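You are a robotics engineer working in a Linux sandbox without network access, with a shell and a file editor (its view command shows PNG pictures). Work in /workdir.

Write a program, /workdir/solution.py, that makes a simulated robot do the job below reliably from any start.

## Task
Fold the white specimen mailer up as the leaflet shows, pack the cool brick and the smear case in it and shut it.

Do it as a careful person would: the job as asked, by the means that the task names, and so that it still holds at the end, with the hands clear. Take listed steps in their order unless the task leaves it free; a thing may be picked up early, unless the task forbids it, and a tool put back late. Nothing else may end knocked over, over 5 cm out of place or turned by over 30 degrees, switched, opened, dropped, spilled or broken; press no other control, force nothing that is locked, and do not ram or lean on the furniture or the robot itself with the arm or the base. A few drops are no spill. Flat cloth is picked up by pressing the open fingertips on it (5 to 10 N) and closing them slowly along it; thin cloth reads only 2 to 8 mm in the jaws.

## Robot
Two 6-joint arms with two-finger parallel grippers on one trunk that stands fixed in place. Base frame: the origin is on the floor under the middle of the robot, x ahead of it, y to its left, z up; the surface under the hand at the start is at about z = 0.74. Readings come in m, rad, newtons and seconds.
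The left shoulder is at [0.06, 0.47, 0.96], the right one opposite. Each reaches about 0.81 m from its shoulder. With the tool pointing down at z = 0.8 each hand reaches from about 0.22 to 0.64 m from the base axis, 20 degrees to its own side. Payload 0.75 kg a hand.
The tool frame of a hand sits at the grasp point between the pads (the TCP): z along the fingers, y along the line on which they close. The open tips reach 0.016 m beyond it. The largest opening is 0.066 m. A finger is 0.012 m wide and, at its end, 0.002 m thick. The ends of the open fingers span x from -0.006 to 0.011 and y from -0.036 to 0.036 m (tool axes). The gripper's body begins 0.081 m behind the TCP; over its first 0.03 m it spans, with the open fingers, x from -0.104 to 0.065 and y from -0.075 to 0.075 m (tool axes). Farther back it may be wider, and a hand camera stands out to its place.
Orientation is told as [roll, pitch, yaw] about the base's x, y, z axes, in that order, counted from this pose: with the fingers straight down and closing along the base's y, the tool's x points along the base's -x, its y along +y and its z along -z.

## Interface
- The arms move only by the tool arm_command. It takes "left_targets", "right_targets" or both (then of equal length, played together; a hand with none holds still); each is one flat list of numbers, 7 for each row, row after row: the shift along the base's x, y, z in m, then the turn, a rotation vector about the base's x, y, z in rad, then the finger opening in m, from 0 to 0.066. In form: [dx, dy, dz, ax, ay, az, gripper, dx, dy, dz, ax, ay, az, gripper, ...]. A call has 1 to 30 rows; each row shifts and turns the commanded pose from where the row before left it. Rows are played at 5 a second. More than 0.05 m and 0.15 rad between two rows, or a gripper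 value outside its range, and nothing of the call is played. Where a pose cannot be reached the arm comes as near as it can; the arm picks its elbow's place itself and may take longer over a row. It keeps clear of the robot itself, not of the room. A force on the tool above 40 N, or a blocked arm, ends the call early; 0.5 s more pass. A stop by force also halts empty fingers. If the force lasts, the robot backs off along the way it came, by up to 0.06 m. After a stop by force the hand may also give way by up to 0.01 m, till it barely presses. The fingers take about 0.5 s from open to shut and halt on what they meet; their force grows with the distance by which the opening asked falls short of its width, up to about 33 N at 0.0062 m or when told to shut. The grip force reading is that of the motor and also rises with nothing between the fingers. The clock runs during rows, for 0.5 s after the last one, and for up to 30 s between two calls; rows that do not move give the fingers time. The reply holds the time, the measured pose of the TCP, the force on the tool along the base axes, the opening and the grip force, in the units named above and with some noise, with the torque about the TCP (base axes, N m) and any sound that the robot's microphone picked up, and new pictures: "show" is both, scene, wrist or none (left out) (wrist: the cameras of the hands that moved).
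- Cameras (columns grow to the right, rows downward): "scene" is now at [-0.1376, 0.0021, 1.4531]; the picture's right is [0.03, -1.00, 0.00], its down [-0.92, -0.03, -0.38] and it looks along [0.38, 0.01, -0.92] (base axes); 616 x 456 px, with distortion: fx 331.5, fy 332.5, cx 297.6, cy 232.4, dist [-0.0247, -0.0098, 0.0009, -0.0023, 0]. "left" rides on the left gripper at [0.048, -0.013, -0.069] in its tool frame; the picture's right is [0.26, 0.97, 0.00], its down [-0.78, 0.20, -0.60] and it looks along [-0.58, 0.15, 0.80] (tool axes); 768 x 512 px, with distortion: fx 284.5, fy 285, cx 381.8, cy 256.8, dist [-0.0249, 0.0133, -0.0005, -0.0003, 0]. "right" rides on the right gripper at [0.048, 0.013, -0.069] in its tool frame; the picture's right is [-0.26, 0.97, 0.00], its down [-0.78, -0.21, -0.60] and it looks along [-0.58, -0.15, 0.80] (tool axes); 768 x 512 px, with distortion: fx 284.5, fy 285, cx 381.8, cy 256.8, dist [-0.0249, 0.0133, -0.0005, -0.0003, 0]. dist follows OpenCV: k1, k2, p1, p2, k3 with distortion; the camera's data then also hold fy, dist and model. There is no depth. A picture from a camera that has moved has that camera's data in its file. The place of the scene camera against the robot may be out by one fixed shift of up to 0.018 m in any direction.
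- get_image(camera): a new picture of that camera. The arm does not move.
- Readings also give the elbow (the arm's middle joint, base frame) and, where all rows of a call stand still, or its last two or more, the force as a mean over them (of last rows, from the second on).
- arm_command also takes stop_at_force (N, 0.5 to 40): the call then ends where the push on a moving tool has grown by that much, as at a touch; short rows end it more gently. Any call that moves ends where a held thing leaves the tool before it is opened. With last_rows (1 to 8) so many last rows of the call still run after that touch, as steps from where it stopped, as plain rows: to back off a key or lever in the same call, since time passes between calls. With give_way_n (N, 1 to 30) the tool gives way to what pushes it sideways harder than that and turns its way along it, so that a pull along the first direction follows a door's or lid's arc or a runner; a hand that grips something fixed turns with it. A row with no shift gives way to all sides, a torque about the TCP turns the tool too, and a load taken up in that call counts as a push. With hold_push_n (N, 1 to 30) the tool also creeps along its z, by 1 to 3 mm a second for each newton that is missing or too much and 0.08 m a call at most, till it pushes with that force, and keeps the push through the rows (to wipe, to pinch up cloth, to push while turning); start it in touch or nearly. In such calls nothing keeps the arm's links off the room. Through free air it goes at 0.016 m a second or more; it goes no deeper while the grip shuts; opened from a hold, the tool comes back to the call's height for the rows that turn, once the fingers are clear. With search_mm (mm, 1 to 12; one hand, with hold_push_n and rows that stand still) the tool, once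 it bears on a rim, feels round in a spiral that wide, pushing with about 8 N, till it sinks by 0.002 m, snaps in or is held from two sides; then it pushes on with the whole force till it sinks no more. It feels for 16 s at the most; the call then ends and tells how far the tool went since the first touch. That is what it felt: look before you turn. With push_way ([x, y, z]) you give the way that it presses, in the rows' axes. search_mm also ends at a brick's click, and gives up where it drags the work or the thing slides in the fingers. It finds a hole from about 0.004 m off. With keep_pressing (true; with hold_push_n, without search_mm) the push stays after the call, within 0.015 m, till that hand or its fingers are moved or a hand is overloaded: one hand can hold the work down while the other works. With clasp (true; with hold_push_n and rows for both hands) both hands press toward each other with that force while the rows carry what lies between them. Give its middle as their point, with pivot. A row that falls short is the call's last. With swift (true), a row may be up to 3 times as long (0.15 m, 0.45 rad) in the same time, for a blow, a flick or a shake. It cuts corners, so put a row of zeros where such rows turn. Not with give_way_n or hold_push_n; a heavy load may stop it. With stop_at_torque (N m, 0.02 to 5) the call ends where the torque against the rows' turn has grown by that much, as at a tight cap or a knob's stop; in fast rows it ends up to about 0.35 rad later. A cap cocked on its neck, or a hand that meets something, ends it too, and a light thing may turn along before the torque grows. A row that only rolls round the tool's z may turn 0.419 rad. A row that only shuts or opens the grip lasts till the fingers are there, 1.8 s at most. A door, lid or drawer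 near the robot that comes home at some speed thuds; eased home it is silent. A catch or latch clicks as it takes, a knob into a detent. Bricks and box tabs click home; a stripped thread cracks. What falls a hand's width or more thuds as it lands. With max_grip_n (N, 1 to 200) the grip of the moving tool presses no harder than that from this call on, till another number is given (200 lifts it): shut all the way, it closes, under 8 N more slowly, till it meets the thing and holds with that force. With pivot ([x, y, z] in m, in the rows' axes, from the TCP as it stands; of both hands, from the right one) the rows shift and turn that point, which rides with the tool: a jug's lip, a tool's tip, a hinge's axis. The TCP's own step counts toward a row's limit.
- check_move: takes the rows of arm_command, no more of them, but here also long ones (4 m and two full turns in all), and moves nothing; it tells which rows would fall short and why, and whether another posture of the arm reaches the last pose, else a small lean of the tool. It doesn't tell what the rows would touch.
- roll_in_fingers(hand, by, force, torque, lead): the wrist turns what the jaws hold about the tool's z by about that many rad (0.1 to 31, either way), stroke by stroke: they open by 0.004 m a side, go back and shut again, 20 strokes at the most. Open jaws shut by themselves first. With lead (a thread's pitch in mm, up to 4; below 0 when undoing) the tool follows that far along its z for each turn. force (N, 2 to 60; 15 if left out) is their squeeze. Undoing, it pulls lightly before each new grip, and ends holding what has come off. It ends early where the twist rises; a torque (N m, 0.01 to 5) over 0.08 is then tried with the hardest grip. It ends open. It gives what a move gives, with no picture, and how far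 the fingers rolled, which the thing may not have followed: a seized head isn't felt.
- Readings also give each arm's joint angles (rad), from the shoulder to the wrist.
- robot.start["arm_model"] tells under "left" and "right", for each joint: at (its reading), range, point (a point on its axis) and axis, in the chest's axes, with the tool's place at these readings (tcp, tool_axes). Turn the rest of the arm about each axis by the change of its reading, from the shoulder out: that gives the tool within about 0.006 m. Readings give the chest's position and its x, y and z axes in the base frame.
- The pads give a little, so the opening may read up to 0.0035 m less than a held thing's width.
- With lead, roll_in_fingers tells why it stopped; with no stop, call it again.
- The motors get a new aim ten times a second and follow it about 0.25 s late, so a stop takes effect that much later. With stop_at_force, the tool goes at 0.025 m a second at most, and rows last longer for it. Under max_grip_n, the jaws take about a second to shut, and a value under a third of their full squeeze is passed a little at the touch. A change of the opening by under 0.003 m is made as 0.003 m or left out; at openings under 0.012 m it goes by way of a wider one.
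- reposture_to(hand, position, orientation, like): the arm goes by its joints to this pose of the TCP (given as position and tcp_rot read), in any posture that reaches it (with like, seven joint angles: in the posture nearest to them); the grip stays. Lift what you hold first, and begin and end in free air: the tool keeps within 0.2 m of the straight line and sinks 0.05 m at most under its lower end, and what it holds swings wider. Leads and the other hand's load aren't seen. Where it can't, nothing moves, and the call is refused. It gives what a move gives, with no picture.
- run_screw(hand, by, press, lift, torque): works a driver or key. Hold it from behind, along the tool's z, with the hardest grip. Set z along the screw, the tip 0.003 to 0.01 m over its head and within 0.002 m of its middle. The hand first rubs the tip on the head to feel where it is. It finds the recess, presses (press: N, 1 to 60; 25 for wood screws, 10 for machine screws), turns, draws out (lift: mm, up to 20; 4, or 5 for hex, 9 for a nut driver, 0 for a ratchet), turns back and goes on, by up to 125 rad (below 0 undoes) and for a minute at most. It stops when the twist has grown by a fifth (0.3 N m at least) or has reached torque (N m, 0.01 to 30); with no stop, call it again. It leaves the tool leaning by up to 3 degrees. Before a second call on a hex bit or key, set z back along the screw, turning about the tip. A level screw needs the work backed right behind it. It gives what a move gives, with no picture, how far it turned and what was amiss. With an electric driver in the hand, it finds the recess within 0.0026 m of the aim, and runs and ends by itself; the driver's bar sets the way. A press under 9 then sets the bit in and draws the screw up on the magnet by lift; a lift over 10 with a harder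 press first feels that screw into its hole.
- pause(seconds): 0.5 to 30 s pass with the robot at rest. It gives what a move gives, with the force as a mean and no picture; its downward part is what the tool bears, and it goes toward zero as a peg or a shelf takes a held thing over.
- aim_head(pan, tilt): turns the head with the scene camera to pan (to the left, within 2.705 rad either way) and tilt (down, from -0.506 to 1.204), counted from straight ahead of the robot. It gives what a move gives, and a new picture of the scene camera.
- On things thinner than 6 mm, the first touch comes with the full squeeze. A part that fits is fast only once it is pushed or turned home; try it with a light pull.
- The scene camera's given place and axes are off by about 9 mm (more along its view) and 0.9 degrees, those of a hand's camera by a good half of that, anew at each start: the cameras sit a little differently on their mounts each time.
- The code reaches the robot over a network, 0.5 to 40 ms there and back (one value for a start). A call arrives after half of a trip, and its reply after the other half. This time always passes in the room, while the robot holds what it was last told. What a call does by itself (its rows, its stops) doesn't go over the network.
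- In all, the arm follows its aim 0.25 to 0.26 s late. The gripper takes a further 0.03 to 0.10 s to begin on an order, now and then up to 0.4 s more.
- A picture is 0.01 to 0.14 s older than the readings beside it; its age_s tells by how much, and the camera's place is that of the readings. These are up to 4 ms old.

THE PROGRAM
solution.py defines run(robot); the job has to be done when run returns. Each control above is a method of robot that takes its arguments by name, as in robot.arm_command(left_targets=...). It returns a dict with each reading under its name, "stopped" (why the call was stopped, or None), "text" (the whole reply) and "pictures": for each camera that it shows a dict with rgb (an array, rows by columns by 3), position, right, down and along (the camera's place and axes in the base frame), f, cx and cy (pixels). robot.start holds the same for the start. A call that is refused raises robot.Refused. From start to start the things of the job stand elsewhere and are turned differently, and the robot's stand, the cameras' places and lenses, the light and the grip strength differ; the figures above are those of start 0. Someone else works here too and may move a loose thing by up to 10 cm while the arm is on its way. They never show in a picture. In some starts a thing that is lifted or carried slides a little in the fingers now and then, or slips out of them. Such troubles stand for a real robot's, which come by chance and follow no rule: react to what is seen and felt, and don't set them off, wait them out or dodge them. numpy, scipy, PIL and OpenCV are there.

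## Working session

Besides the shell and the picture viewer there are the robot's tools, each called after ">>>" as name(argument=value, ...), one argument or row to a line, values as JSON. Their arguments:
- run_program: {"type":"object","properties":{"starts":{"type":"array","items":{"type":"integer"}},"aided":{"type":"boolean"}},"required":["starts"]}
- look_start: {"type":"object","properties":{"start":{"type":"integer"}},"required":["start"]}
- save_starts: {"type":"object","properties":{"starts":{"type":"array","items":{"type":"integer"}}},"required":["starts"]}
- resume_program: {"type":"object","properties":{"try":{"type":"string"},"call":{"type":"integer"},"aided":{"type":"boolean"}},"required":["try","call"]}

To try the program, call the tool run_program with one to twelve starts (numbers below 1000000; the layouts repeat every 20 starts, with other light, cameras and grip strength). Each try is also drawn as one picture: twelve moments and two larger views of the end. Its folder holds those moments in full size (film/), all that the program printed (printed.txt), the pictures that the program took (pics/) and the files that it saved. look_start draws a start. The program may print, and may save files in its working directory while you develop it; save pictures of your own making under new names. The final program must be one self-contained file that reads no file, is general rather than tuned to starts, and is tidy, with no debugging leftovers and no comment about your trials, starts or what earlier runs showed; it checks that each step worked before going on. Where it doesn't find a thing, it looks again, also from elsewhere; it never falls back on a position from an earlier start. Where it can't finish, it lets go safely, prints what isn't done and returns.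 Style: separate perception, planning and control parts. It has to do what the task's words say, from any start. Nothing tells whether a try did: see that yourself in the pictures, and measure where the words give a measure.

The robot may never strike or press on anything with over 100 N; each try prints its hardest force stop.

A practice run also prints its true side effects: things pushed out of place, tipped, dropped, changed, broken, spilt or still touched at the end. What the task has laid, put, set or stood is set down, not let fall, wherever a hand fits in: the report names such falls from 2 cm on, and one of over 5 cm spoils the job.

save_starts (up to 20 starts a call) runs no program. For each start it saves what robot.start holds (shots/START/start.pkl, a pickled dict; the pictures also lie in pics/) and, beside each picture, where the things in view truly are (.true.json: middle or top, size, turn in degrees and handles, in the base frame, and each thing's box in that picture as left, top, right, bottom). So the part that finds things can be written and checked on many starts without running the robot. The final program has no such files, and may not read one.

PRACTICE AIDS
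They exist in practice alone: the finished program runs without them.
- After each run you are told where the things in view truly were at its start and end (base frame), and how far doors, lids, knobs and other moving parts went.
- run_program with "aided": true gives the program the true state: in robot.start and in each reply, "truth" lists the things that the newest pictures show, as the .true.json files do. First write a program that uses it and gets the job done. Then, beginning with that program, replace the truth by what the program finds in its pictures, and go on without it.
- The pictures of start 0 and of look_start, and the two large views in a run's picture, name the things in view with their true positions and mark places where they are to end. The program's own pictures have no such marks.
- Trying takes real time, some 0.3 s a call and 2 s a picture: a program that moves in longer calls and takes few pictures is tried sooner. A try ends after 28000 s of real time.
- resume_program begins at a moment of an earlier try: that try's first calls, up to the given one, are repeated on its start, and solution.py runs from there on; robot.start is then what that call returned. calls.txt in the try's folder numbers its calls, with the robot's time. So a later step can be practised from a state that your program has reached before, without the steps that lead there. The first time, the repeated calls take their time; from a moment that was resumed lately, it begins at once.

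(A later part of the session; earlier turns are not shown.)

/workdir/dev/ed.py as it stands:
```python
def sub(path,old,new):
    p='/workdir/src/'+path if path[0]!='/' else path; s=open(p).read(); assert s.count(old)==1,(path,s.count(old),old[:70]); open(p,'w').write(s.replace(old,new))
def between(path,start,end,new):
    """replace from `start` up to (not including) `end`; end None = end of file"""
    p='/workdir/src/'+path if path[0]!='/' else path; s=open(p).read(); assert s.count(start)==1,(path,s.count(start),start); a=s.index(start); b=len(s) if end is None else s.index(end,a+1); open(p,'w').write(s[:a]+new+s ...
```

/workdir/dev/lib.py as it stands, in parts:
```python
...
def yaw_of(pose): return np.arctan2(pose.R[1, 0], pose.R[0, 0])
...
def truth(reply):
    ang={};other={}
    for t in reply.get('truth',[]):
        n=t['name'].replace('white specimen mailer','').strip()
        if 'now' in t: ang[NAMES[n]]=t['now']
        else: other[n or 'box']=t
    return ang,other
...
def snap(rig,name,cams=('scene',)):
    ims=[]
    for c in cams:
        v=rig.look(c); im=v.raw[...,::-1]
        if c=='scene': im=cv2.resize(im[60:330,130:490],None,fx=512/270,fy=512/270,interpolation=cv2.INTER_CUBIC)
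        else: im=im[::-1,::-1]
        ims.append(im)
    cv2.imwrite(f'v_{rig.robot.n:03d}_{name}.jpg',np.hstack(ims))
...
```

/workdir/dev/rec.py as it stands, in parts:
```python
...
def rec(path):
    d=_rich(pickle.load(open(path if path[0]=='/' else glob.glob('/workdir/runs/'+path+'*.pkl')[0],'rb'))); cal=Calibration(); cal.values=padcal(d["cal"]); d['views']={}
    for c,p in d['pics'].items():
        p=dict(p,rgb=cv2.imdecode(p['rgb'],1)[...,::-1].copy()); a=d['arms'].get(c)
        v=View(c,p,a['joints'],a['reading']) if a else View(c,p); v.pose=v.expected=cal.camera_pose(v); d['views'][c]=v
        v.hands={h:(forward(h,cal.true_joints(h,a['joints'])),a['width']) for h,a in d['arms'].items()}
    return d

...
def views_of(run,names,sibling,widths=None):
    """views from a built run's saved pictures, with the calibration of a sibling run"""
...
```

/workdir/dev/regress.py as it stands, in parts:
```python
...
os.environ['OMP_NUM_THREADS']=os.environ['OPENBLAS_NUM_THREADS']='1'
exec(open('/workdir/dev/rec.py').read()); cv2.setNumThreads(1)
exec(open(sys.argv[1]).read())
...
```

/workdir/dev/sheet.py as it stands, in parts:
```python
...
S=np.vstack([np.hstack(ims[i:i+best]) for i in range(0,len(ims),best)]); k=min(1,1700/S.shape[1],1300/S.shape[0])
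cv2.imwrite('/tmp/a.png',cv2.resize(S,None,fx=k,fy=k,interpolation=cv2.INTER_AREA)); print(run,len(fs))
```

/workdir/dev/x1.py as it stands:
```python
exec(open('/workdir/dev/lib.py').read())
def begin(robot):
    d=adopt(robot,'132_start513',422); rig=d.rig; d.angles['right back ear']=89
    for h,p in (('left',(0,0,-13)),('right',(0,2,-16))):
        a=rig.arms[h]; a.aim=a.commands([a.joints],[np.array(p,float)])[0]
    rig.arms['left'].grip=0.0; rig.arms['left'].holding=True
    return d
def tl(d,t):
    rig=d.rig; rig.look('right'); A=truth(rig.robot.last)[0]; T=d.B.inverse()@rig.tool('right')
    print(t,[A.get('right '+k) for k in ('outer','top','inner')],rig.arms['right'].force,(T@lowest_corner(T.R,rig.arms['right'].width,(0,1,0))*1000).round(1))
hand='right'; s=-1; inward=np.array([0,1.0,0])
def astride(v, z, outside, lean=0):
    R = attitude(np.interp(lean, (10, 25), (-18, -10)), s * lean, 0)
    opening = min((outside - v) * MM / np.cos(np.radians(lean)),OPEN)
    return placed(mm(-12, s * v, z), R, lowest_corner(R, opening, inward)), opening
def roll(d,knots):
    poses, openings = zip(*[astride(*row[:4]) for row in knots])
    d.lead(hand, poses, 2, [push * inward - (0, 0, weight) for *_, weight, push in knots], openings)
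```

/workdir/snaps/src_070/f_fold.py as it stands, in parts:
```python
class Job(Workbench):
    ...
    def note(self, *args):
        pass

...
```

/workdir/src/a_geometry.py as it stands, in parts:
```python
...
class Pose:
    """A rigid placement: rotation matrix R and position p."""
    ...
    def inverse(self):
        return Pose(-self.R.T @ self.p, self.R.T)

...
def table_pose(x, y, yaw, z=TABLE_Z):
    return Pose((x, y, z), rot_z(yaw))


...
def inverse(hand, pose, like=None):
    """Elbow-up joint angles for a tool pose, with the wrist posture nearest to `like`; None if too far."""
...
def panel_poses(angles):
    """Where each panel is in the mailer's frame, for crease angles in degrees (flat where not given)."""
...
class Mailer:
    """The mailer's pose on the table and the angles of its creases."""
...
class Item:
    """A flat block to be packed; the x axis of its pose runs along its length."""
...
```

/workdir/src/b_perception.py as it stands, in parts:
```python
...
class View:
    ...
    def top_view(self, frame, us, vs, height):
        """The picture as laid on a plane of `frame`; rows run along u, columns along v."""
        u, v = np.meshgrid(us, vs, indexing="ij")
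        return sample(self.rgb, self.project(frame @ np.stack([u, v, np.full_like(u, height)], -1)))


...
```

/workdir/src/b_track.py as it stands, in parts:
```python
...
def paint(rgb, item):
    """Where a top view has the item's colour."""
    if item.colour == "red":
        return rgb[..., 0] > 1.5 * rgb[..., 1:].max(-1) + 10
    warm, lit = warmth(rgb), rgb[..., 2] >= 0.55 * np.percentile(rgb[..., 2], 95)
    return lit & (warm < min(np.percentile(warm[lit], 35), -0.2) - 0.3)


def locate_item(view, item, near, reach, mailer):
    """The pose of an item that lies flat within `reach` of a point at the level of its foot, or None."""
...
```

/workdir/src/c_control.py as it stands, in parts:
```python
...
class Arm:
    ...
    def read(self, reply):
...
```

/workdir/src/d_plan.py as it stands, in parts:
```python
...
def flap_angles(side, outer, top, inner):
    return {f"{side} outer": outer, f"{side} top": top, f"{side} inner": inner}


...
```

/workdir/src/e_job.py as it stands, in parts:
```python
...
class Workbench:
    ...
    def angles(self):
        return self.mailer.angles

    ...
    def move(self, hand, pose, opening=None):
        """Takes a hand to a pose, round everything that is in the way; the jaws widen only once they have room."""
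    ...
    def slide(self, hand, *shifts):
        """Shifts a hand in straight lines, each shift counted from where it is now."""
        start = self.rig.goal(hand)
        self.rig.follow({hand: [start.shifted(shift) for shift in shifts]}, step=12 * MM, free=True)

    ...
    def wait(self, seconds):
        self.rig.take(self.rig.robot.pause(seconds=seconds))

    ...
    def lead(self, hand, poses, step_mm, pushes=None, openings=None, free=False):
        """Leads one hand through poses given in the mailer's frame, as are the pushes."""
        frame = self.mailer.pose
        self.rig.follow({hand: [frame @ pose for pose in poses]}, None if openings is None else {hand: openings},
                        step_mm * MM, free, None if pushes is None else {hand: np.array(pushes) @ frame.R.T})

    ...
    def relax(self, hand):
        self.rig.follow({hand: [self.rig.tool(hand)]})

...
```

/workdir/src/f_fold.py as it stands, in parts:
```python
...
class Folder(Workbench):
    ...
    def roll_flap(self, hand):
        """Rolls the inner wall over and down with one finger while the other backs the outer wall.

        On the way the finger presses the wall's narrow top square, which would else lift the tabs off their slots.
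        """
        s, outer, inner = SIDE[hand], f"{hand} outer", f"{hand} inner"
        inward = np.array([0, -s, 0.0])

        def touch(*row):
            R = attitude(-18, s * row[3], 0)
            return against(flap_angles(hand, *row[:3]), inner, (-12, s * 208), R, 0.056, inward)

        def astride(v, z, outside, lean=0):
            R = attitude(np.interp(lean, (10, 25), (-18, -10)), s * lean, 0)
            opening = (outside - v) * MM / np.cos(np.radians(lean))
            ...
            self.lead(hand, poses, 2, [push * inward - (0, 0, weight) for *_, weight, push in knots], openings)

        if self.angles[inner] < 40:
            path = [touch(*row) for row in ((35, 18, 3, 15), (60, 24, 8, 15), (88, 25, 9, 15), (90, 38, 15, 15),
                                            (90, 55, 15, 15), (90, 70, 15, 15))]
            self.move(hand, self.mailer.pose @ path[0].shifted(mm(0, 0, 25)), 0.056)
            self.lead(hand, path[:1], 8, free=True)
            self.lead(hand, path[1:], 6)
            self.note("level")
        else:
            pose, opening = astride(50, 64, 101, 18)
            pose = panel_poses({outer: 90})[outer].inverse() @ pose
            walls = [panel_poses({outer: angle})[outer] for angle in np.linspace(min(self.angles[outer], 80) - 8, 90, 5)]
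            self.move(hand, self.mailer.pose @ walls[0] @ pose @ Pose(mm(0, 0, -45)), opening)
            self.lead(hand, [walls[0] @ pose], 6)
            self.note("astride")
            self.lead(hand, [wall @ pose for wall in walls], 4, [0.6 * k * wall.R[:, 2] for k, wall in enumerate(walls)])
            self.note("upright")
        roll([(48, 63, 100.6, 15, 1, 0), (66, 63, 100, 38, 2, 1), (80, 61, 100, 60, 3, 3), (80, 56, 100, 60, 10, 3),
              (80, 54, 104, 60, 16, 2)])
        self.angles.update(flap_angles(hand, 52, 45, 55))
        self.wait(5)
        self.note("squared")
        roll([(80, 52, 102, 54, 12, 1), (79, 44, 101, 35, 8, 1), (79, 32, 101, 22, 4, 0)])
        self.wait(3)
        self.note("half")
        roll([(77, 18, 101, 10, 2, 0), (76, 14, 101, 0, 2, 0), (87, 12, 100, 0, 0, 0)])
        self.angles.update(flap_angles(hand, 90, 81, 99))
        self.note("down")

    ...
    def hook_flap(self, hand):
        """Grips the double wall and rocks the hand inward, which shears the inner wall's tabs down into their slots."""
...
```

```bash
cd /workdir; cat >> dev/x1.py <<'EOF'
def reset(d):
    d.relax('right'); d.slide('right',mm(0,-10,15),mm(0,-40,50)); d.wait(2); tl(d,'rest')
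    A=truth(d.rig.robot.last)[0]; d.angles.update({k:A[k] for k in ('right outer','right top','right inner')})
def upright(d):
    outer='right outer'
    pose, opening = astride(50, 64, 101, 18)
    pose = panel_poses({outer: 90})[outer].inverse() @ pose
    walls = [panel_poses({outer: angle})[outer] for angle in np.linspace(min(d.angles[outer], 80) - 8, 90, 5)]
    d.move(hand, d.mailer.pose @ walls[0] @ pose @ Pose(mm(0, 0, -45)), opening)
    d.lead(hand, [walls[0] @ pose], 6)
    d.lead(hand, [wall @ pose for wall in walls], 4, [0.6 * k * wall.R[:, 2] for k, wall in enumerate(walls)]); tl(d,'upright')
EOF
cat > solution.py <<'EOF'
exec(open('/workdir/dev/x1.py').read())
def run(robot):
    d=begin(robot); reset(d); upright(d)
    for k in [(48, 63, 100.6, 15, 1, 0), (66, 63, 100, 38, 2, 1), (80, 61, 100, 60, 3, 3), (80, 56, 100, 60, 10, 3),(80, 54, 100, 60, 16, 4),(80, 54, 100, 60, 22, 6)]:
        roll(d,[k]); tl(d,k)
    snap(d.rig,'sq',('right',))
EOF
```

```text
(no output)
```

>>> resume_program(
  try="131_start513",
  call=422,
  aided=true,
)

```text
start 513: the program ran to its end; ended at 1116 s after 24 calls; force stops 0; side effects: post box is still touched; post box right side is still touched; post box right inner is still touched; picture: runs/136_start513/film.png
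truly, at the start (base frame, m): white specimen mailer middle [0.358, 0.034, 0.741], turned -66.0 degrees; cool brick middle [0.367, 0.351, 0.748], turned 105.0 degrees; white specimen mailer inside top [0.361, 0.036, 0.743], turned -66.0 degrees; smear case middle [0.52, -0.235, 0.748], turned 52.0 degrees; white specimen mailer right front ear middle [0.329, -0.11, 0.741], turned to -0.0 degrees (shut 90.0, open 0.0); white specimen mailer right outer wall middle [0.409, -0.083, 0.741], turned to -0.0 degrees (shut 90.0, open 0.0); white specimen mailer right wall top middle [0.422, -0.112, 0.741], turned to 0.0 degrees (shut 90.0, open 0.0); white specimen mailer front wall middle [0.28, 0.0, 0.741], turned to 0.0 degrees (shut 90.0, open 0.0); white specimen mailer right inner wall middle [0.435, -0.141, 0.741], turned to 0.0 degrees (shut 90.0, open 0.0); white specimen mailer right back ear middle [0.483, -0.042, 0.741], turned to 0.0 degrees (shut 90.0, open 0.0); white specimen mailer left outer wall middle [0.306, 0.151, 0.741], turned to -0.0 degrees (shut 90.0, open 0.0); white specimen mailer left wall top middle [0.293, 0.18, 0.741], turned to 0.0 degrees (shut 90.0, open 0.0); white specimen mailer back wall middle [0.436, 0.069, 0.741], turned to -0.0 degrees (shut 90.0, open 0.0); white specimen mailer left back ear middle [0.386, 0.178, 0.741], turned to 0.0 degrees (shut 90.0, open 0.0); white specimen mailer left inner wall middle [0.28, 0.209, 0.741], turned to 0.0 degrees (shut 90.0, open 0.0); white specimen mailer left front ear middle [0.232, 0.11, 0.741], turned to -0.0 degrees (shut 90.0, open 0.0)
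truly, at the end (base frame, m): white specimen mailer middle [0.406, -0.001, 0.741], turned -91.0 degrees; cool brick middle [0.362, 0.437, 0.748], turned 89.0 degrees; white specimen mailer inside top [0.41, -0.001, 0.743], turned -91.0 degrees; smear case middle [0.36, -0.44, 0.748], turned 90.0 degrees; white specimen mailer right outer wall middle [0.404, -0.102, 0.771], turned to 84.1 degrees (shut 90.0, open 0.0); white specimen mailer right wall top middle [0.404, -0.103, 0.802], turned to 41.6 degrees (shut 90.0, open 0.0); white specimen mailer right inner wall middle [0.405, -0.079, 0.787], turned to 93.5 degrees (shut 90.0, open 0.0); white specimen mailer right front ear middle [0.371, -0.095, 0.771], turned to 88.7 degrees (shut 90.0, open 0.0); white specimen mailer left front ear middle [0.375, 0.095, 0.771], turned to 89.2 degrees (shut 90.0, open 0.0); white specimen mailer front wall middle [0.348, 0.001, 0.77], turned to 86.2 degrees (shut 90.0, open 0.0); white specimen mailer left back ear middle [0.443, 0.093, 0.771], turned to 91.5 degrees (shut 90.0, open 0.0); white specimen mailer back wall middle [0.465, -0.002, 0.771], turned to 85.0 degrees (shut 90.0, open 0.0); white specimen mailer left outer wall middle [0.409, 0.127, 0.742], turned to 0.0 degrees (shut 90.0, open 0.0); white specimen mailer right lid wing middle [0.498, -0.111, 0.845], turned to 1.3 degrees (shut 90.0, open 0.0); white specimen mailer left wall top middle [0.41, 0.159, 0.742], turned to 0.1 degrees (shut 90.0, open 0.0); white specimen mailer lid middle [0.5, -0.003, 0.844], turned to -31.2 degrees (shut 90.0, open 0.0)
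truly, parts that move: white specimen mailer right front ear turns from 90 (shut) to 0 (open) degrees: -0 at the start, -0 to 89.8 on the way, 88.7 at the end; white specimen mailer right outer wall turns from 90 (shut) to 0 (open) degrees: -0 at the start, -0 to 90.1 on the way, 84.1 at the end; white specimen mailer right wall top turns from 90 (shut) to 0 (open) degrees: 0 at the start, 0 to 46 on the way, 41.6 at the end; white specimen mailer front wall turns from 90 (shut) to 0 (open) degrees: 0 at the start, 0 to 86.3 on the way, 86.2 at the end; white specimen mailer right inner wall turns from 90 (shut) to 0 (open) degrees: 0 at the start, 0 to 94.2 on the way, 93.5 at the end; white specimen mailer right back ear turns from 90 (shut) to 0 (open) degrees: 0 at the start, 0 to 0 on the way, 0 at the end; white specimen mailer left outer wall turns from 90 (shut) to 0 (open) degrees: -0 at the start, -0 to -0 on the way, 0 at the end; white specimen mailer left wall top turns from 90 (shut) to 0 (open) degrees: 0 at the start, 0 to 0.1 on the way, 0.1 at the end
{'front': 86.3, 'back': 84.6, 'lid': -31.2, 'tuck': 0.0, 'LFE': 89.2, 'LBE': 91.5, 'LW': 0.0, 'LO': 0.0, 'LT': 0.1, 'LI': 0.0, 'RFE': 89.0, 'RBE': 0.0, 'RW': 1.3, 'RO': 84.1, 'RT': 46.0, 'RI': 89.0}
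rest [52.0, 31.2, 82.2] [ 3.1  2.  -4.2] [  -3.9 -118.6  108.3]
upright [90.1, 31.2, 82.2] [-2.6 -5.5  0. ] [-12.  -47.5  65.2]
(48, 63, 100.6, 15, 1, 0) [83.8, 31.2, 82.2] [-2.4 -4.9  0.5] [-11.1 -51.6  60.1]
(66, 63, 100, 38, 2, 1) [83.7, 31.2, 82.1] [ 1.8 -0.8  2.7] [-11.  -69.1  59.3]
(80, 61, 100, 60, 3, 3) [84.8, 35.3, 89.5] [ 1.  -1.7  0.8] [-13.6 -80.7  55.4]
(80, 56, 100, 60, 10, 3) [83.3, 39.6, 93.0] [-2.  -2.1 11.1] [-14.9 -80.3  52. ]
(80, 54, 100, 60, 16, 4) [83.9, 40.2, 94.2] [-1.2 -2.3 20.2] [-14.7 -78.3  50.4]
(80, 54, 100, 60, 22, 6) [84.1, 41.5, 93.6] [ 2.2 -1.1 25.8] [-15.  -77.3  49.4]
```

```bash
cd /workdir; cat > solution.py <<'EOF'
exec(open('/workdir/dev/x1.py').read())
def run(robot):
    d=begin(robot); reset(d); upright(d)
    for k in [(48, 63, 100.6, 15, 1, 3), (66, 63, 100, 38, 2, 5), (80, 63, 100, 60, 2, 7), (80, 56, 100, 60, 10, 7),(80, 54, 100, 60, 16, 7),(80, 54, 100, 60, 22, 7)]:
        roll(d,[k]); tl(d,k)
    snap(d.rig,'sq',('right',))
EOF
```

```text
(no output)
```

>>> resume_program(
  try="131_start513",
  call=422,
  aided=true,
)

```text
start 513: the program ran to its end; ended at 1116 s after 24 calls; force stops 0; side effects: post box is still touched; post box right roll is still touched; post box right inner is still touched; picture: runs/137_start513/film.png
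truly, at the start (base frame, m): white specimen mailer middle [0.358, 0.034, 0.741], turned -66.0 degrees; cool brick middle [0.367, 0.351, 0.748], turned 105.0 degrees; white specimen mailer inside top [0.361, 0.036, 0.743], turned -66.0 degrees; smear case middle [0.52, -0.235, 0.748], turned 52.0 degrees; white specimen mailer right front ear middle [0.329, -0.11, 0.741], turned to -0.0 degrees (shut 90.0, open 0.0); white specimen mailer right outer wall middle [0.409, -0.083, 0.741], turned to -0.0 degrees (shut 90.0, open 0.0); white specimen mailer right wall top middle [0.422, -0.112, 0.741], turned to 0.0 degrees (shut 90.0, open 0.0); white specimen mailer front wall middle [0.28, 0.0, 0.741], turned to 0.0 degrees (shut 90.0, open 0.0); white specimen mailer right inner wall middle [0.435, -0.141, 0.741], turned to 0.0 degrees (shut 90.0, open 0.0); white specimen mailer right back ear middle [0.483, -0.042, 0.741], turned to 0.0 degrees (shut 90.0, open 0.0); white specimen mailer left outer wall middle [0.306, 0.151, 0.741], turned to -0.0 degrees (shut 90.0, open 0.0); white specimen mailer left wall top middle [0.293, 0.18, 0.741], turned to 0.0 degrees (shut 90.0, open 0.0); white specimen mailer back wall middle [0.436, 0.069, 0.741], turned to -0.0 degrees (shut 90.0, open 0.0); white specimen mailer left back ear middle [0.386, 0.178, 0.741], turned to 0.0 degrees (shut 90.0, open 0.0); white specimen mailer left inner wall middle [0.28, 0.209, 0.741], turned to 0.0 degrees (shut 90.0, open 0.0); white specimen mailer left front ear middle [0.232, 0.11, 0.741], turned to -0.0 degrees (shut 90.0, open 0.0)
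truly, at the end (base frame, m): white specimen mailer middle [0.407, -0.001, 0.741], turned -91.0 degrees; cool brick middle [0.362, 0.437, 0.748], turned 89.0 degrees; white specimen mailer inside top [0.411, -0.001, 0.743], turned -91.0 degrees; smear case middle [0.36, -0.44, 0.748], turned 90.0 degrees; white specimen mailer right outer wall middle [0.404, -0.1, 0.771], turned to 87.7 degrees (shut 90.0, open 0.0); white specimen mailer right wall top middle [0.404, -0.098, 0.8], turned to 78.1 degrees (shut 90.0, open 0.0); white specimen mailer right inner wall middle [0.405, -0.08, 0.777], turned to 73.5 degrees (shut 90.0, open 0.0); white specimen mailer right front ear middle [0.371, -0.095, 0.771], turned to 89.2 degrees (shut 90.0, open 0.0); white specimen mailer left front ear middle [0.375, 0.095, 0.771], turned to 89.2 degrees (shut 90.0, open 0.0); white specimen mailer front wall middle [0.348, 0.001, 0.77], turned to 86.2 degrees (shut 90.0, open 0.0); white specimen mailer left back ear middle [0.443, 0.093, 0.771], turned to 91.5 degrees (shut 90.0, open 0.0); white specimen mailer back wall middle [0.466, -0.002, 0.771], turned to 84.7 degrees (shut 90.0, open 0.0); white specimen mailer left outer wall middle [0.409, 0.127, 0.742], turned to 0.0 degrees (shut 90.0, open 0.0); white specimen mailer left wall top middle [0.41, 0.159, 0.742], turned to 0.1 degrees (shut 90.0, open 0.0); white specimen mailer right lid wing middle [0.499, -0.111, 0.844], turned to 1.3 degrees (shut 90.0, open 0.0); white specimen mailer lid middle [0.501, -0.003, 0.843], turned to -31.2 degrees (shut 90.0, open 0.0)
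truly, parts that move: white specimen mailer right front ear turns from 90 (shut) to 0 (open) degrees: -0 at the start, -0 to 92.3 on the way, 89.2 at the end; white specimen mailer right outer wall turns from 90 (shut) to 0 (open) degrees: -0 at the start, -0 to 90.5 on the way, 87.7 at the end; white specimen mailer right wall top turns from 90 (shut) to 0 (open) degrees: 0 at the start, 0 to 78.1 on the way, 78.1 at the end; white specimen mailer front wall turns from 90 (shut) to 0 (open) degrees: 0 at the start, 0 to 86.3 on the way, 86.2 at the end; white specimen mailer right inner wall turns from 90 (shut) to 0 (open) degrees: 0 at the start, 0 to 91.3 on the way, 73.5 at the end; white specimen mailer right back ear turns from 90 (shut) to 0 (open) degrees: 0 at the start, 0 to 0 on the way, 0 at the end; white specimen mailer left outer wall turns from 90 (shut) to 0 (open) degrees: -0 at the start, -0 to -0 on the way, 0 at the end; white specimen mailer left wall top turns from 90 (shut) to 0 (open) degrees: 0 at the start, 0 to 0.1 on the way, 0.1 at the end
{'front': 86.3, 'back': 84.6, 'lid': -31.2, 'tuck': 0.0, 'LFE': 89.2, 'LBE': 91.5, 'LW': 0.0, 'LO': 0.0, 'LT': 0.1, 'LI': 0.0, 'RFE': 89.0, 'RBE': 0.0, 'RW': 1.3, 'RO': 84.1, 'RT': 46.0, 'RI': 89.0}
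rest [52.0, 30.8, 82.2] [ 2.8  1.7 -4. ] [  -4.1 -118.9  108.3]
upright [90.2, 30.8, 82.2] [-2.1 -5.2  0.5] [-11.2 -47.2  65.7]
(48, 63, 100.6, 15, 1, 3) [90.4, 30.8, 82.2] [-2.2 -5.7  0.5] [-11.2 -46.   63.2]
(66, 63, 100, 38, 2, 5) [90.5, 30.8, 82.2] [ 1.6 -3.6  2.3] [-10.8 -63.2  64.9]
(80, 63, 100, 60, 2, 7) [90.5, 30.8, 82.2] [ 2.  -6.5  1.1] [-13.5 -77.8  60.6]
(80, 56, 100, 60, 10, 7) [89.6, 56.5, 91.3] [-1.1 -6.3 11.4] [-15.7 -77.5  53.5]
(80, 54, 100, 60, 16, 7) [87.7, 69.2, 84.3] [-1.  -5.  18.2] [-15.8 -77.   50.2]
(80, 54, 100, 60, 22, 7) [87.7, 78.0, 73.5] [ 6.   4.6 20.5] [-15.9 -76.8  49.2]
```

```bash
cd /workdir; cat > solution.py <<'EOF'
exec(open('/workdir/dev/x1.py').read())
def run(robot):
    d=begin(robot); reset(d); upright(d)
    for k in [(48, 63, 100.6, 15, 1.5, 4), (66, 63, 100, 38, 3, 5), (80, 61, 100, 60, 4.5, 7), (80, 56, 100, 60, 15, 7),(80, 54, 104, 60, 24, 6)]:
        roll(d,[k]); tl(d,k)
    d.wait(5); tl(d,'w')
    for k in [(80, 52, 102, 54, 18, 5), (79, 44, 101, 35, 12, 5), (79, 32, 101, 22, 6, 4)]:
        roll(d,[k]); tl(d,k)
    d.wait(3)
    for k in [(77, 18, 101, 10, 3, 4), (76, 14, 101, 0, 3, 4), (87, 12, 100, 0, 0, 4)]:
        roll(d,[k]); tl(d,k)
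    d.angles.update(flap_angles(hand, 90, 81, 99))
    d.hook_flap(hand); tl(d,'end')
EOF
```

```text
(no output)
```

>>> resume_program(
  try="131_start513",
  call=422,
  aided=true,
)

```text
start 513: the program ran to its end; ended at 1207 s after 66 calls; force stops 0; side effects: none; picture: runs/138_start513/film.png
truly, at the start (base frame, m): white specimen mailer middle [0.358, 0.034, 0.741], turned -66.0 degrees; cool brick middle [0.367, 0.351, 0.748], turned 105.0 degrees; white specimen mailer inside top [0.361, 0.036, 0.743], turned -66.0 degrees; smear case middle [0.52, -0.235, 0.748], turned 52.0 degrees; white specimen mailer right front ear middle [0.329, -0.11, 0.741], turned to -0.0 degrees (shut 90.0, open 0.0); white specimen mailer right outer wall middle [0.409, -0.083, 0.741], turned to -0.0 degrees (shut 90.0, open 0.0); white specimen mailer right wall top middle [0.422, -0.112, 0.741], turned to 0.0 degrees (shut 90.0, open 0.0); white specimen mailer front wall middle [0.28, 0.0, 0.741], turned to 0.0 degrees (shut 90.0, open 0.0); white specimen mailer right inner wall middle [0.435, -0.141, 0.741], turned to 0.0 degrees (shut 90.0, open 0.0); white specimen mailer right back ear middle [0.483, -0.042, 0.741], turned to 0.0 degrees (shut 90.0, open 0.0); white specimen mailer left outer wall middle [0.306, 0.151, 0.741], turned to -0.0 degrees (shut 90.0, open 0.0); white specimen mailer left wall top middle [0.293, 0.18, 0.741], turned to 0.0 degrees (shut 90.0, open 0.0); white specimen mailer back wall middle [0.436, 0.069, 0.741], turned to -0.0 degrees (shut 90.0, open 0.0); white specimen mailer left back ear middle [0.386, 0.178, 0.741], turned to 0.0 degrees (shut 90.0, open 0.0); white specimen mailer left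 inner wall middle [0.28, 0.209, 0.741], turned to 0.0 degrees (shut 90.0, open 0.0); white specimen mailer left front ear middle [0.232, 0.11, 0.741], turned to -0.0 degrees (shut 90.0, open 0.0)
truly, at the end (base frame, m): white specimen mailer middle [0.419, 0.006, 0.741], turned -95.0 degrees; cool brick middle [0.362, 0.437, 0.748], turned 89.0 degrees; white specimen mailer inside top [0.423, 0.006, 0.743], turned -95.0 degrees; smear case middle [0.36, -0.44, 0.748], turned 90.0 degrees; white specimen mailer right inner wall middle [0.41, -0.099, 0.799], turned to 78.6 degrees (shut 90.0, open 0.0); white specimen mailer right wall top middle [0.408, -0.127, 0.791], turned to 38.3 degrees (shut 90.0, open 0.0); white specimen mailer right front ear middle [0.377, -0.086, 0.771], turned to 89.5 degrees (shut 90.0, open 0.0); white specimen mailer right outer wall middle [0.409, -0.11, 0.765], turned to 52.2 degrees (shut 90.0, open 0.0); white specimen mailer right lid wing middle [0.507, -0.11, 0.843], turned to 1.2 degrees (shut 90.0, open 0.0); white specimen mailer front wall middle [0.36, 0.011, 0.77], turned to 86.1 degrees (shut 90.0, open 0.0); white specimen mailer back wall middle [0.478, 0.001, 0.77], turned to 83.6 degrees (shut 90.0, open 0.0); white specimen mailer lid middle [0.516, -0.002, 0.842], turned to -32.1 degrees (shut 90.0, open 0.0); white specimen mailer left front ear middle [0.393, 0.104, 0.771], turned to 89.0 degrees (shut 90.0, open 0.0); white specimen mailer tuck flap middle [0.565, -0.006, 0.905], turned to 0.5 degrees (shut 90.0, open 0.0); white specimen mailer left back ear middle [0.461, 0.097, 0.772], turned to 91.3 degrees (shut 90.0, open 0.0); white specimen mailer left lid wing middle [0.525, 0.106, 0.843], turned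 to -0.1 degrees (shut 90.0, open 0.0)
truly, parts that move: white specimen mailer right front ear turns from 90 (shut) to 0 (open) degrees: -0 at the start, -0 to 94.6 on the way, 89.5 at the end; white specimen mailer right outer wall turns from 90 (shut) to 0 (open) degrees: -0 at the start, -0 to 90.6 on the way, 52.2 at the end; white specimen mailer right wall top turns from 90 (shut) to 0 (open) degrees: 0 at the start, 0 to 72 on the way, 38.3 at the end; white specimen mailer front wall turns from 90 (shut) to 0 (open) degrees: 0 at the start, 0 to 86.3 on the way, 86.1 at the end; white specimen mailer right inner wall turns from 90 (shut) to 0 (open) degrees: 0 at the start, 0 to 121.4 on the way, 78.6 at the end; white specimen mailer right back ear turns from 90 (shut) to 0 (open) degrees: 0 at the start, 0 to 0 on the way, 0 at the end; white specimen mailer left outer wall turns from 90 (shut) to 0 (open) degrees: -0 at the start, -0 to 0.1 on the way, 0.1 at the end; white specimen mailer left wall top turns from 90 (shut) to 0 (open) degrees: 0 at the start, 0 to 0.1 on the way, 0.1 at the end
{'front': 86.3, 'back': 84.6, 'lid': -31.2, 'tuck': 0.0, 'LFE': 89.2, 'LBE': 91.5, 'LW': 0.0, 'LO': 0.0, 'LT': 0.1, 'LI': 0.0, 'RFE': 89.0, 'RBE': 0.0, 'RW': 1.3, 'RO': 84.1, 'RT': 46.0, 'RI': 89.0}
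rest [52.0, 30.8, 82.2] [ 2.8  1.7 -4. ] [  -4.1 -118.9  108.3]
upright [90.4, 30.8, 82.2] [-2.2 -5.1  0.6] [-12.4 -47.3  65.5]
(48, 63, 100.6, 15, 1.5, 4) [90.4, 30.8, 82.2] [-2.3 -6.5  0. ] [-12.3 -45.6  62.9]
(66, 63, 100, 38, 3, 5) [90.6, 30.8, 82.2] [ 0.1 -4.9  3.8] [-12.5 -64.6  62.4]
(80, 61, 100, 60, 4.5, 7) [90.6, 33.2, 87.0] [ 2.7 -5.5  2.5] [-16.5 -77.1  57. ]
(80, 56, 100, 60, 15, 7) [87.2, 62.3, 87.9] [-1.5 -5.4 16.8] [-18.1 -77.3  51.4]
(80, 54, 104, 60, 24, 6) [85.8, 70.7, 66.8] [ 2.   2.7 22.4] [-22.3 -73.8  46.6]
w [85.6, 72.0, 64.0] [ 2.   4.  19.6] [-24.2 -71.9  45. ]
(80, 52, 102, 54, 18, 5) [85.8, 64.8, 75.6] [4.9 5.6 3.9] [-24.  -74.1  43.5]
 <448 rslip>(79, 44, 101, 35, 12, 5) [88.0, 57.4, 99.0] [ 1.5  1.3 -0.5] [-22.6 -77.4  34.7]
(79, 32, 101, 22, 6, 4) [88.5, 50.9, 107.5] [-2.7 -4.9  1.8] [-23.3 -76.   26.7]
(77, 18, 101, 10, 3, 4) [90.3, 51.8, 109.3] [-4.7 -9.2  4.1] [-16.5 -73.7  16.3]
(76, 14, 101, 0, 3, 4) [90.4, 52.0, 110.2] [-4.3 -9.1  2.3] [-15.4 -73.3  12.3]
 <458 rslip>(87, 12, 100, 0, 0, 4) [90.4, 56.3, 119.6] [ 3.1  2.5 -5.4] [-13.  -83.5  11.4]
 gripped 90/58/121 F0,end [52.2, 38.3, 78.6] [ 0.2  0.  -3.9] [ -9.6 -76.9  84. ]
```

```bash
cd /workdir; cat > solution.py <<'EOF'
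exec(open('/workdir/dev/x1.py').read())
def run(robot):
    d=begin(robot); reset(d); upright(d)
    roll(d,[(48, 63, 100.6, 15, 1, 4), (66, 63, 100, 38, 2, 5)])
    for n in range(4):
        roll(d,[(80, 62, 100, 60, 2, 7)]); tl(d,'up')
        roll(d,[(80, 56, 100, 60, 10, 7),(80, 55, 100, 60, 16, 7),(80, 54, 100, 60, 21, 7)]); tl(d,'pr')
        d.wait(5); tl(d,'w')
    for k in [(80, 52, 102, 54, 12, 1), (79, 44, 101, 35, 8, 1), (79, 32, 101, 22, 4, 0)]:
        roll(d,[k]); tl(d,k)
    d.wait(3)
    roll(d,[(77, 18, 101, 10, 2, 0), (76, 14, 101, 0, 2, 0), (87, 12, 100, 0, 0, 0)]); tl(d,'down')
    d.angles.update(flap_angles(hand, 90, 81, 99))
    d.hook_flap(hand); tl(d,'end')
EOF
```

```text
(no output)
```

>>> resume_program(
  try="131_start513",
  call=422,
  aided=true,
)

```text
start 513: the program ran to its end; ended at 1189 s after 56 calls; force stops 0; side effects: none; picture: runs/139_start513/film.png
truly, at the start (base frame, m): white specimen mailer middle [0.358, 0.034, 0.741], turned -66.0 degrees; cool brick middle [0.367, 0.351, 0.748], turned 105.0 degrees; white specimen mailer inside top [0.361, 0.036, 0.743], turned -66.0 degrees; smear case middle [0.52, -0.235, 0.748], turned 52.0 degrees; white specimen mailer right front ear middle [0.329, -0.11, 0.741], turned to -0.0 degrees (shut 90.0, open 0.0); white specimen mailer right outer wall middle [0.409, -0.083, 0.741], turned to -0.0 degrees (shut 90.0, open 0.0); white specimen mailer right wall top middle [0.422, -0.112, 0.741], turned to 0.0 degrees (shut 90.0, open 0.0); white specimen mailer front wall middle [0.28, 0.0, 0.741], turned to 0.0 degrees (shut 90.0, open 0.0); white specimen mailer right inner wall middle [0.435, -0.141, 0.741], turned to 0.0 degrees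 (shut 90.0, open 0.0); white specimen mailer right back ear middle [0.483, -0.042, 0.741], turned to 0.0 degrees (shut 90.0, open 0.0); white specimen mailer left outer wall middle [0.306, 0.151, 0.741], turned to -0.0 degrees (shut 90.0, open 0.0); white specimen mailer left wall top middle [0.293, 0.18, 0.741], turned to 0.0 degrees (shut 90.0, open 0.0); white specimen mailer back wall middle [0.436, 0.069, 0.741], turned to -0.0 degrees (shut 90.0, open 0.0); white specimen mailer left back ear middle [0.386, 0.178, 0.741], turned to 0.0 degrees (shut 90.0, open 0.0); white specimen mailer left inner wall middle [0.28, 0.209, 0.741], turned to 0.0 degrees (shut 90.0, open 0.0); white specimen mailer left front ear middle [0.232, 0.11, 0.741], turned to -0.0 degrees (shut 90.0, open 0.0)
truly, at the end (base frame, m): white specimen mailer middle [0.413, 0.002, 0.741], turned -91.0 degrees; cool brick middle [0.362, 0.437, 0.748], turned 89.0 degrees; white specimen mailer inside top [0.417, 0.002, 0.743], turned -91.0 degrees; smear case middle [0.36, -0.44, 0.748], turned 90.0 degrees; white specimen mailer right wall top middle [0.411, -0.093, 0.8], turned to 78.0 degrees (shut 90.0, open 0.0); white specimen mailer right inner wall middle [0.411, -0.089, 0.772], turned to 101.1 degrees (shut 90.0, open 0.0); white specimen mailer right outer wall middle [0.411, -0.096, 0.771], turned to 89.6 degrees (shut 90.0, open 0.0); white specimen mailer right front ear middle [0.378, -0.092, 0.77], turned to 89.5 degrees (shut 90.0, open 0.0); white specimen mailer right lid wing middle [0.501, -0.107, 0.846], turned to 1.3 degrees (shut 90.0, open 0.0); white specimen mailer front wall middle [0.355, 0.003, 0.77], turned to 87.5 degrees (shut 90.0, open 0.0); white specimen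 mailer back wall middle [0.47, 0.001, 0.771], turned to 87.4 degrees (shut 90.0, open 0.0); white specimen mailer lid middle [0.502, 0.001, 0.845], turned to -31.3 degrees (shut 90.0, open 0.0); white specimen mailer left front ear middle [0.381, 0.098, 0.77], turned to 89.2 degrees (shut 90.0, open 0.0); white specimen mailer left lid wing middle [0.505, 0.109, 0.846], turned to -0.1 degrees (shut 90.0, open 0.0); white specimen mailer tuck flap middle [0.547, 0.0, 0.912], turned to 0.5 degrees (shut 90.0, open 0.0); white specimen mailer left back ear middle [0.447, 0.096, 0.77], turned to 91.5 degrees (shut 90.0, open 0.0)
truly, parts that move: white specimen mailer right front ear turns from 90 (shut) to 0 (open) degrees: -0 at the start, -0 to 95.4 on the way, 89.5 at the end; white specimen mailer right outer wall turns from 90 (shut) to 0 (open) degrees: -0 at the start, -0 to 90.6 on the way, 89.6 at the end; white specimen mailer right wall top turns from 90 (shut) to 0 (open) degrees: 0 at the start, 0 to 87.3 on the way, 78 at the end; white specimen mailer front wall turns from 90 (shut) to 0 (open) degrees: 0 at the start, 0 to 87.5 on the way, 87.5 at the end; white specimen mailer right inner wall turns from 90 (shut) to 0 (open) degrees: 0 at the start, 0 to 116.5 on the way, 101.1 at the end; white specimen mailer right back ear turns from 90 (shut) to 0 (open) degrees: 0 at the start, 0 to 0 on the way, 0 at the end; white specimen mailer left outer wall turns from 90 (shut) to 0 (open) degrees: -0 at the start, -0 to -0 on the way, 0 at the end; white specimen mailer left wall top turns from 90 (shut) to 0 (open) degrees: 0 at the start, 0 to 0.1 on the way, 0.1 at the end
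{'front': 86.3, 'back': 84.6, 'lid': -31.2, 'tuck': 0.0, 'LFE': 89.2, 'LBE': 91.5, 'LW': 0.0, 'LO': 0.0, 'LT': 0.1, 'LI': 0.0, 'RFE': 89.0, 'RBE': 0.0, 'RW': 1.3, 'RO': 84.1, 'RT': 46.0, 'RI': 89.0}
rest [52.0, 30.8, 82.2] [ 3.2  2.3 -4.2] [  -3.2 -119.1  107.5]
upright [90.0, 30.8, 82.2] [-3.  -5.3  0.5] [-11.9 -47.3  64.9]
up [90.6, 30.8, 82.2] [ 1.3 -5.6  1.5] [-14.  -77.8  59.7]
pr [87.7, 72.8, 80.5] [ 1.4 -0.2 20.3] [-16.6 -76.7  49.7]
w [87.6, 75.6, 75.3] [ 2.3  0.7 19.3] [-16.7 -76.8  49.5]
up [90.4, 42.8, 82.2] [ 3.2 -4.2 -3.4] [-17.2 -77.9  57.9]
pr [88.5, 85.4, 73.4] [ 1.4 -1.9 21.2] [-16.8 -75.6  48.4]
w [88.5, 87.3, 69.2] [ 2.   0.  20.1] [-16.9 -75.6  48.2]
up [90.5, 50.3, 77.3] [ 2.3 -4.9 -3. ] [-15.9 -76.8  59. ]
pr [88.3, 84.6, 70.8] [ 2.6 -0.1 20.6] [-17.8 -74.7  47.8]
w [88.3, 86.3, 68.8] [ 1.5  0.  21. ] [-18.  -74.5  47.6]
up [90.4, 50.4, 76.4] [ 1.7 -5.8 -3.3] [-16.4 -76.   57.9]
pr [88.0, 80.1, 73.9] [ 1.6 -0.5 18.4] [-18.5 -75.   48.1]
w [87.9, 81.2, 70.6] [ 0.4  0.3 18.3] [-18.6 -75.   48. ]
(80, 52, 102, 54, 12, 1) [87.5, 81.4, 64.4] [-3.3 -1.7  9.2] [-19.1 -76.6  46.6]
(79, 44, 101, 35, 8, 1) [87.8, 57.0, 97.9] [-0.5  1.4 -0.7] [-17.3 -77.5  37.4]
(79, 32, 101, 22, 4, 0) [88.9, 61.3, 103.7] [-3.1 -2.1  2.7] [-14.6 -79.4  26.9]
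down [89.8, 65.6, 110.5] [ 2.1  4.7 -3.4] [ -8.9 -85.4  11.7]
 gripped 90/64/116 F-1, <474 click, click>end [89.6, 78.0, 101.1] [ 0.  -0.3 -3.7] [ -7.8 -76.9  84.8]
```

```bash
cd /workdir; python3 - <<'EOF'
exec(open('/workdir/dev/ed.py').read())
sub('f_fold.py','''            self.note("level")
''','''            self.note("level")
            presses = [[(80, 61, 100, 60, 3, 5), (80, 56, 100, 60, 10, 5), (80, 54, 103, 60, 16, 4)]]
''')
sub('f_fold.py','''            self.note("upright")
        roll([(48, 63, 100.6, 15, 1, 0), (66, 63, 100, 38, 2, 1), (80, 61, 100, 60, 3, 3), (80, 56, 100, 60, 10, 3),
              (80, 54, 104, 60, 16, 2)])
        self.angles.update(flap_angles(hand, 52, 45, 55))
        self.wait(5)
        self.note("squared")
''','''            self.note("upright")
            presses = [[(80, 62, 100, 60, 2, 7), (80, 56, 100, 60, 10, 7), (80, 55, 100, 60, 16, 7), (80, 54, 100, 60, 21, 7)]] * 2
        roll([(48, 63, 100.6, 15, 1, 3), (66, 63, 100, 38, 2, 4)])
        self.angles.update(flap_angles(hand, 52, 45, 55))
        for press in presses:
            roll(press)
            self.wait(5)
            self.note("squared")
''')
sub('f_fold.py','''which would else lift the tabs off their slots.
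''','''which would else lift the tabs off their slots.
        A flap that was rolled before and has sprung back is first stood upright, and its top is pressed twice, and harder.
        Knots hold: the fingertip's v and z, the backing finger's v, the hand's lean, its push down and its push inward.
''')
EOF
ls runs/131_start515/pics | grep png | sed -n 18,80p | tr '\n' ' '; cat > /tmp/t3.py <<'EOF'
exec(open('/workdir/dev/rec.py').read())
R='131_start515'; names=sorted(f.split('/')[-1][:-4] for f in glob.glob(f'/workdir/runs/{R}/pics/*_left.png')); names=[n for n in names if 62<int(n[:3])<240]
item=Item("cool brick", "blue", mm(100, 52, 16)); m=Mailer(table_pose(0.341,-0.029,np.radians(-25))); ims=[]
for n in names[:8]:
    v=views_of(R,[n],'132_start515')[0]; near=np.array([0.514,0.294,TABLE_Z])
    p=locate_item(v,item,near,0.1,m); print(n,p and ((p.p*1000).round(),np.degrees(yaw_of(p)).round()))
    us=np.arange(-0.18,0.18,1.5*MM); rgb=v.top_view(Pose(near),us,us,0.016); pt=paint(rgb,item)
    ims.append(np.hstack([cv2.resize(v.raw[::-1,::-1,::-1],(360,240)),np.uint8(rgb[::-1,::-1,::-1]),np.uint8(pt[::-1,::-1,None].repeat(3,2))*255]))
cv2.imwrite('/tmp/a.png',np.hstack([np.vstack(ims[:4]),np.vstack(ims[4:8])]))
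EOF
python3 /tmp/t3.py
```

```text
055_right.png 058_right.png 061_scene.png 062_scene.png 063_scene.png 066_left.png 070_left.png 074_left.png 078_left.png 082_left.png 086_left.png 090_left.png 094_left.png 098_left.png 102_left.png 105_left.png 109_left.png 112_left.png 116_left.png 119_left.png 123_left.png 126_left.png 130_left.png 133_left.png 137_left.png 140_left.png 144_left.png 147_left.png 151_left.png 154_left.png 158_left.png 161_left.png 165_left.png 168_left.png 172_left.png 175_left.png 178_left.png 182_left.png 185_left.png 188_left.png 192_left.png 195_left.png 198_left.png 202_left.png 205_left.png 208_left.png 212_left.png 215_left.png 218_left.png 222_left.png 228_scene.png 230_left.png 241_left.png 244_right.png 256_right.png 260_scene.png 268_scene.png 269_left.png 270_right.png 272_scene.png 275_scene.png 276_right.png 287_scene.png 066_left (array([553., 307., 740.]), np.float64(15.0))
070_left (array([509., 296., 740.]), np.float64(9.0))
074_left (array([547., 307., 740.]), np.float64(15.0))
078_left (array([510., 296., 740.]), np.float64(9.0))
082_left (array([549., 307., 740.]), np.float64(15.0))
086_left (array([509., 296., 740.]), np.float64(9.0))
090_left (array([552., 307., 740.]), np.float64(15.0))
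094_left (array([509., 296., 740.]), np.float64(9.0))
```

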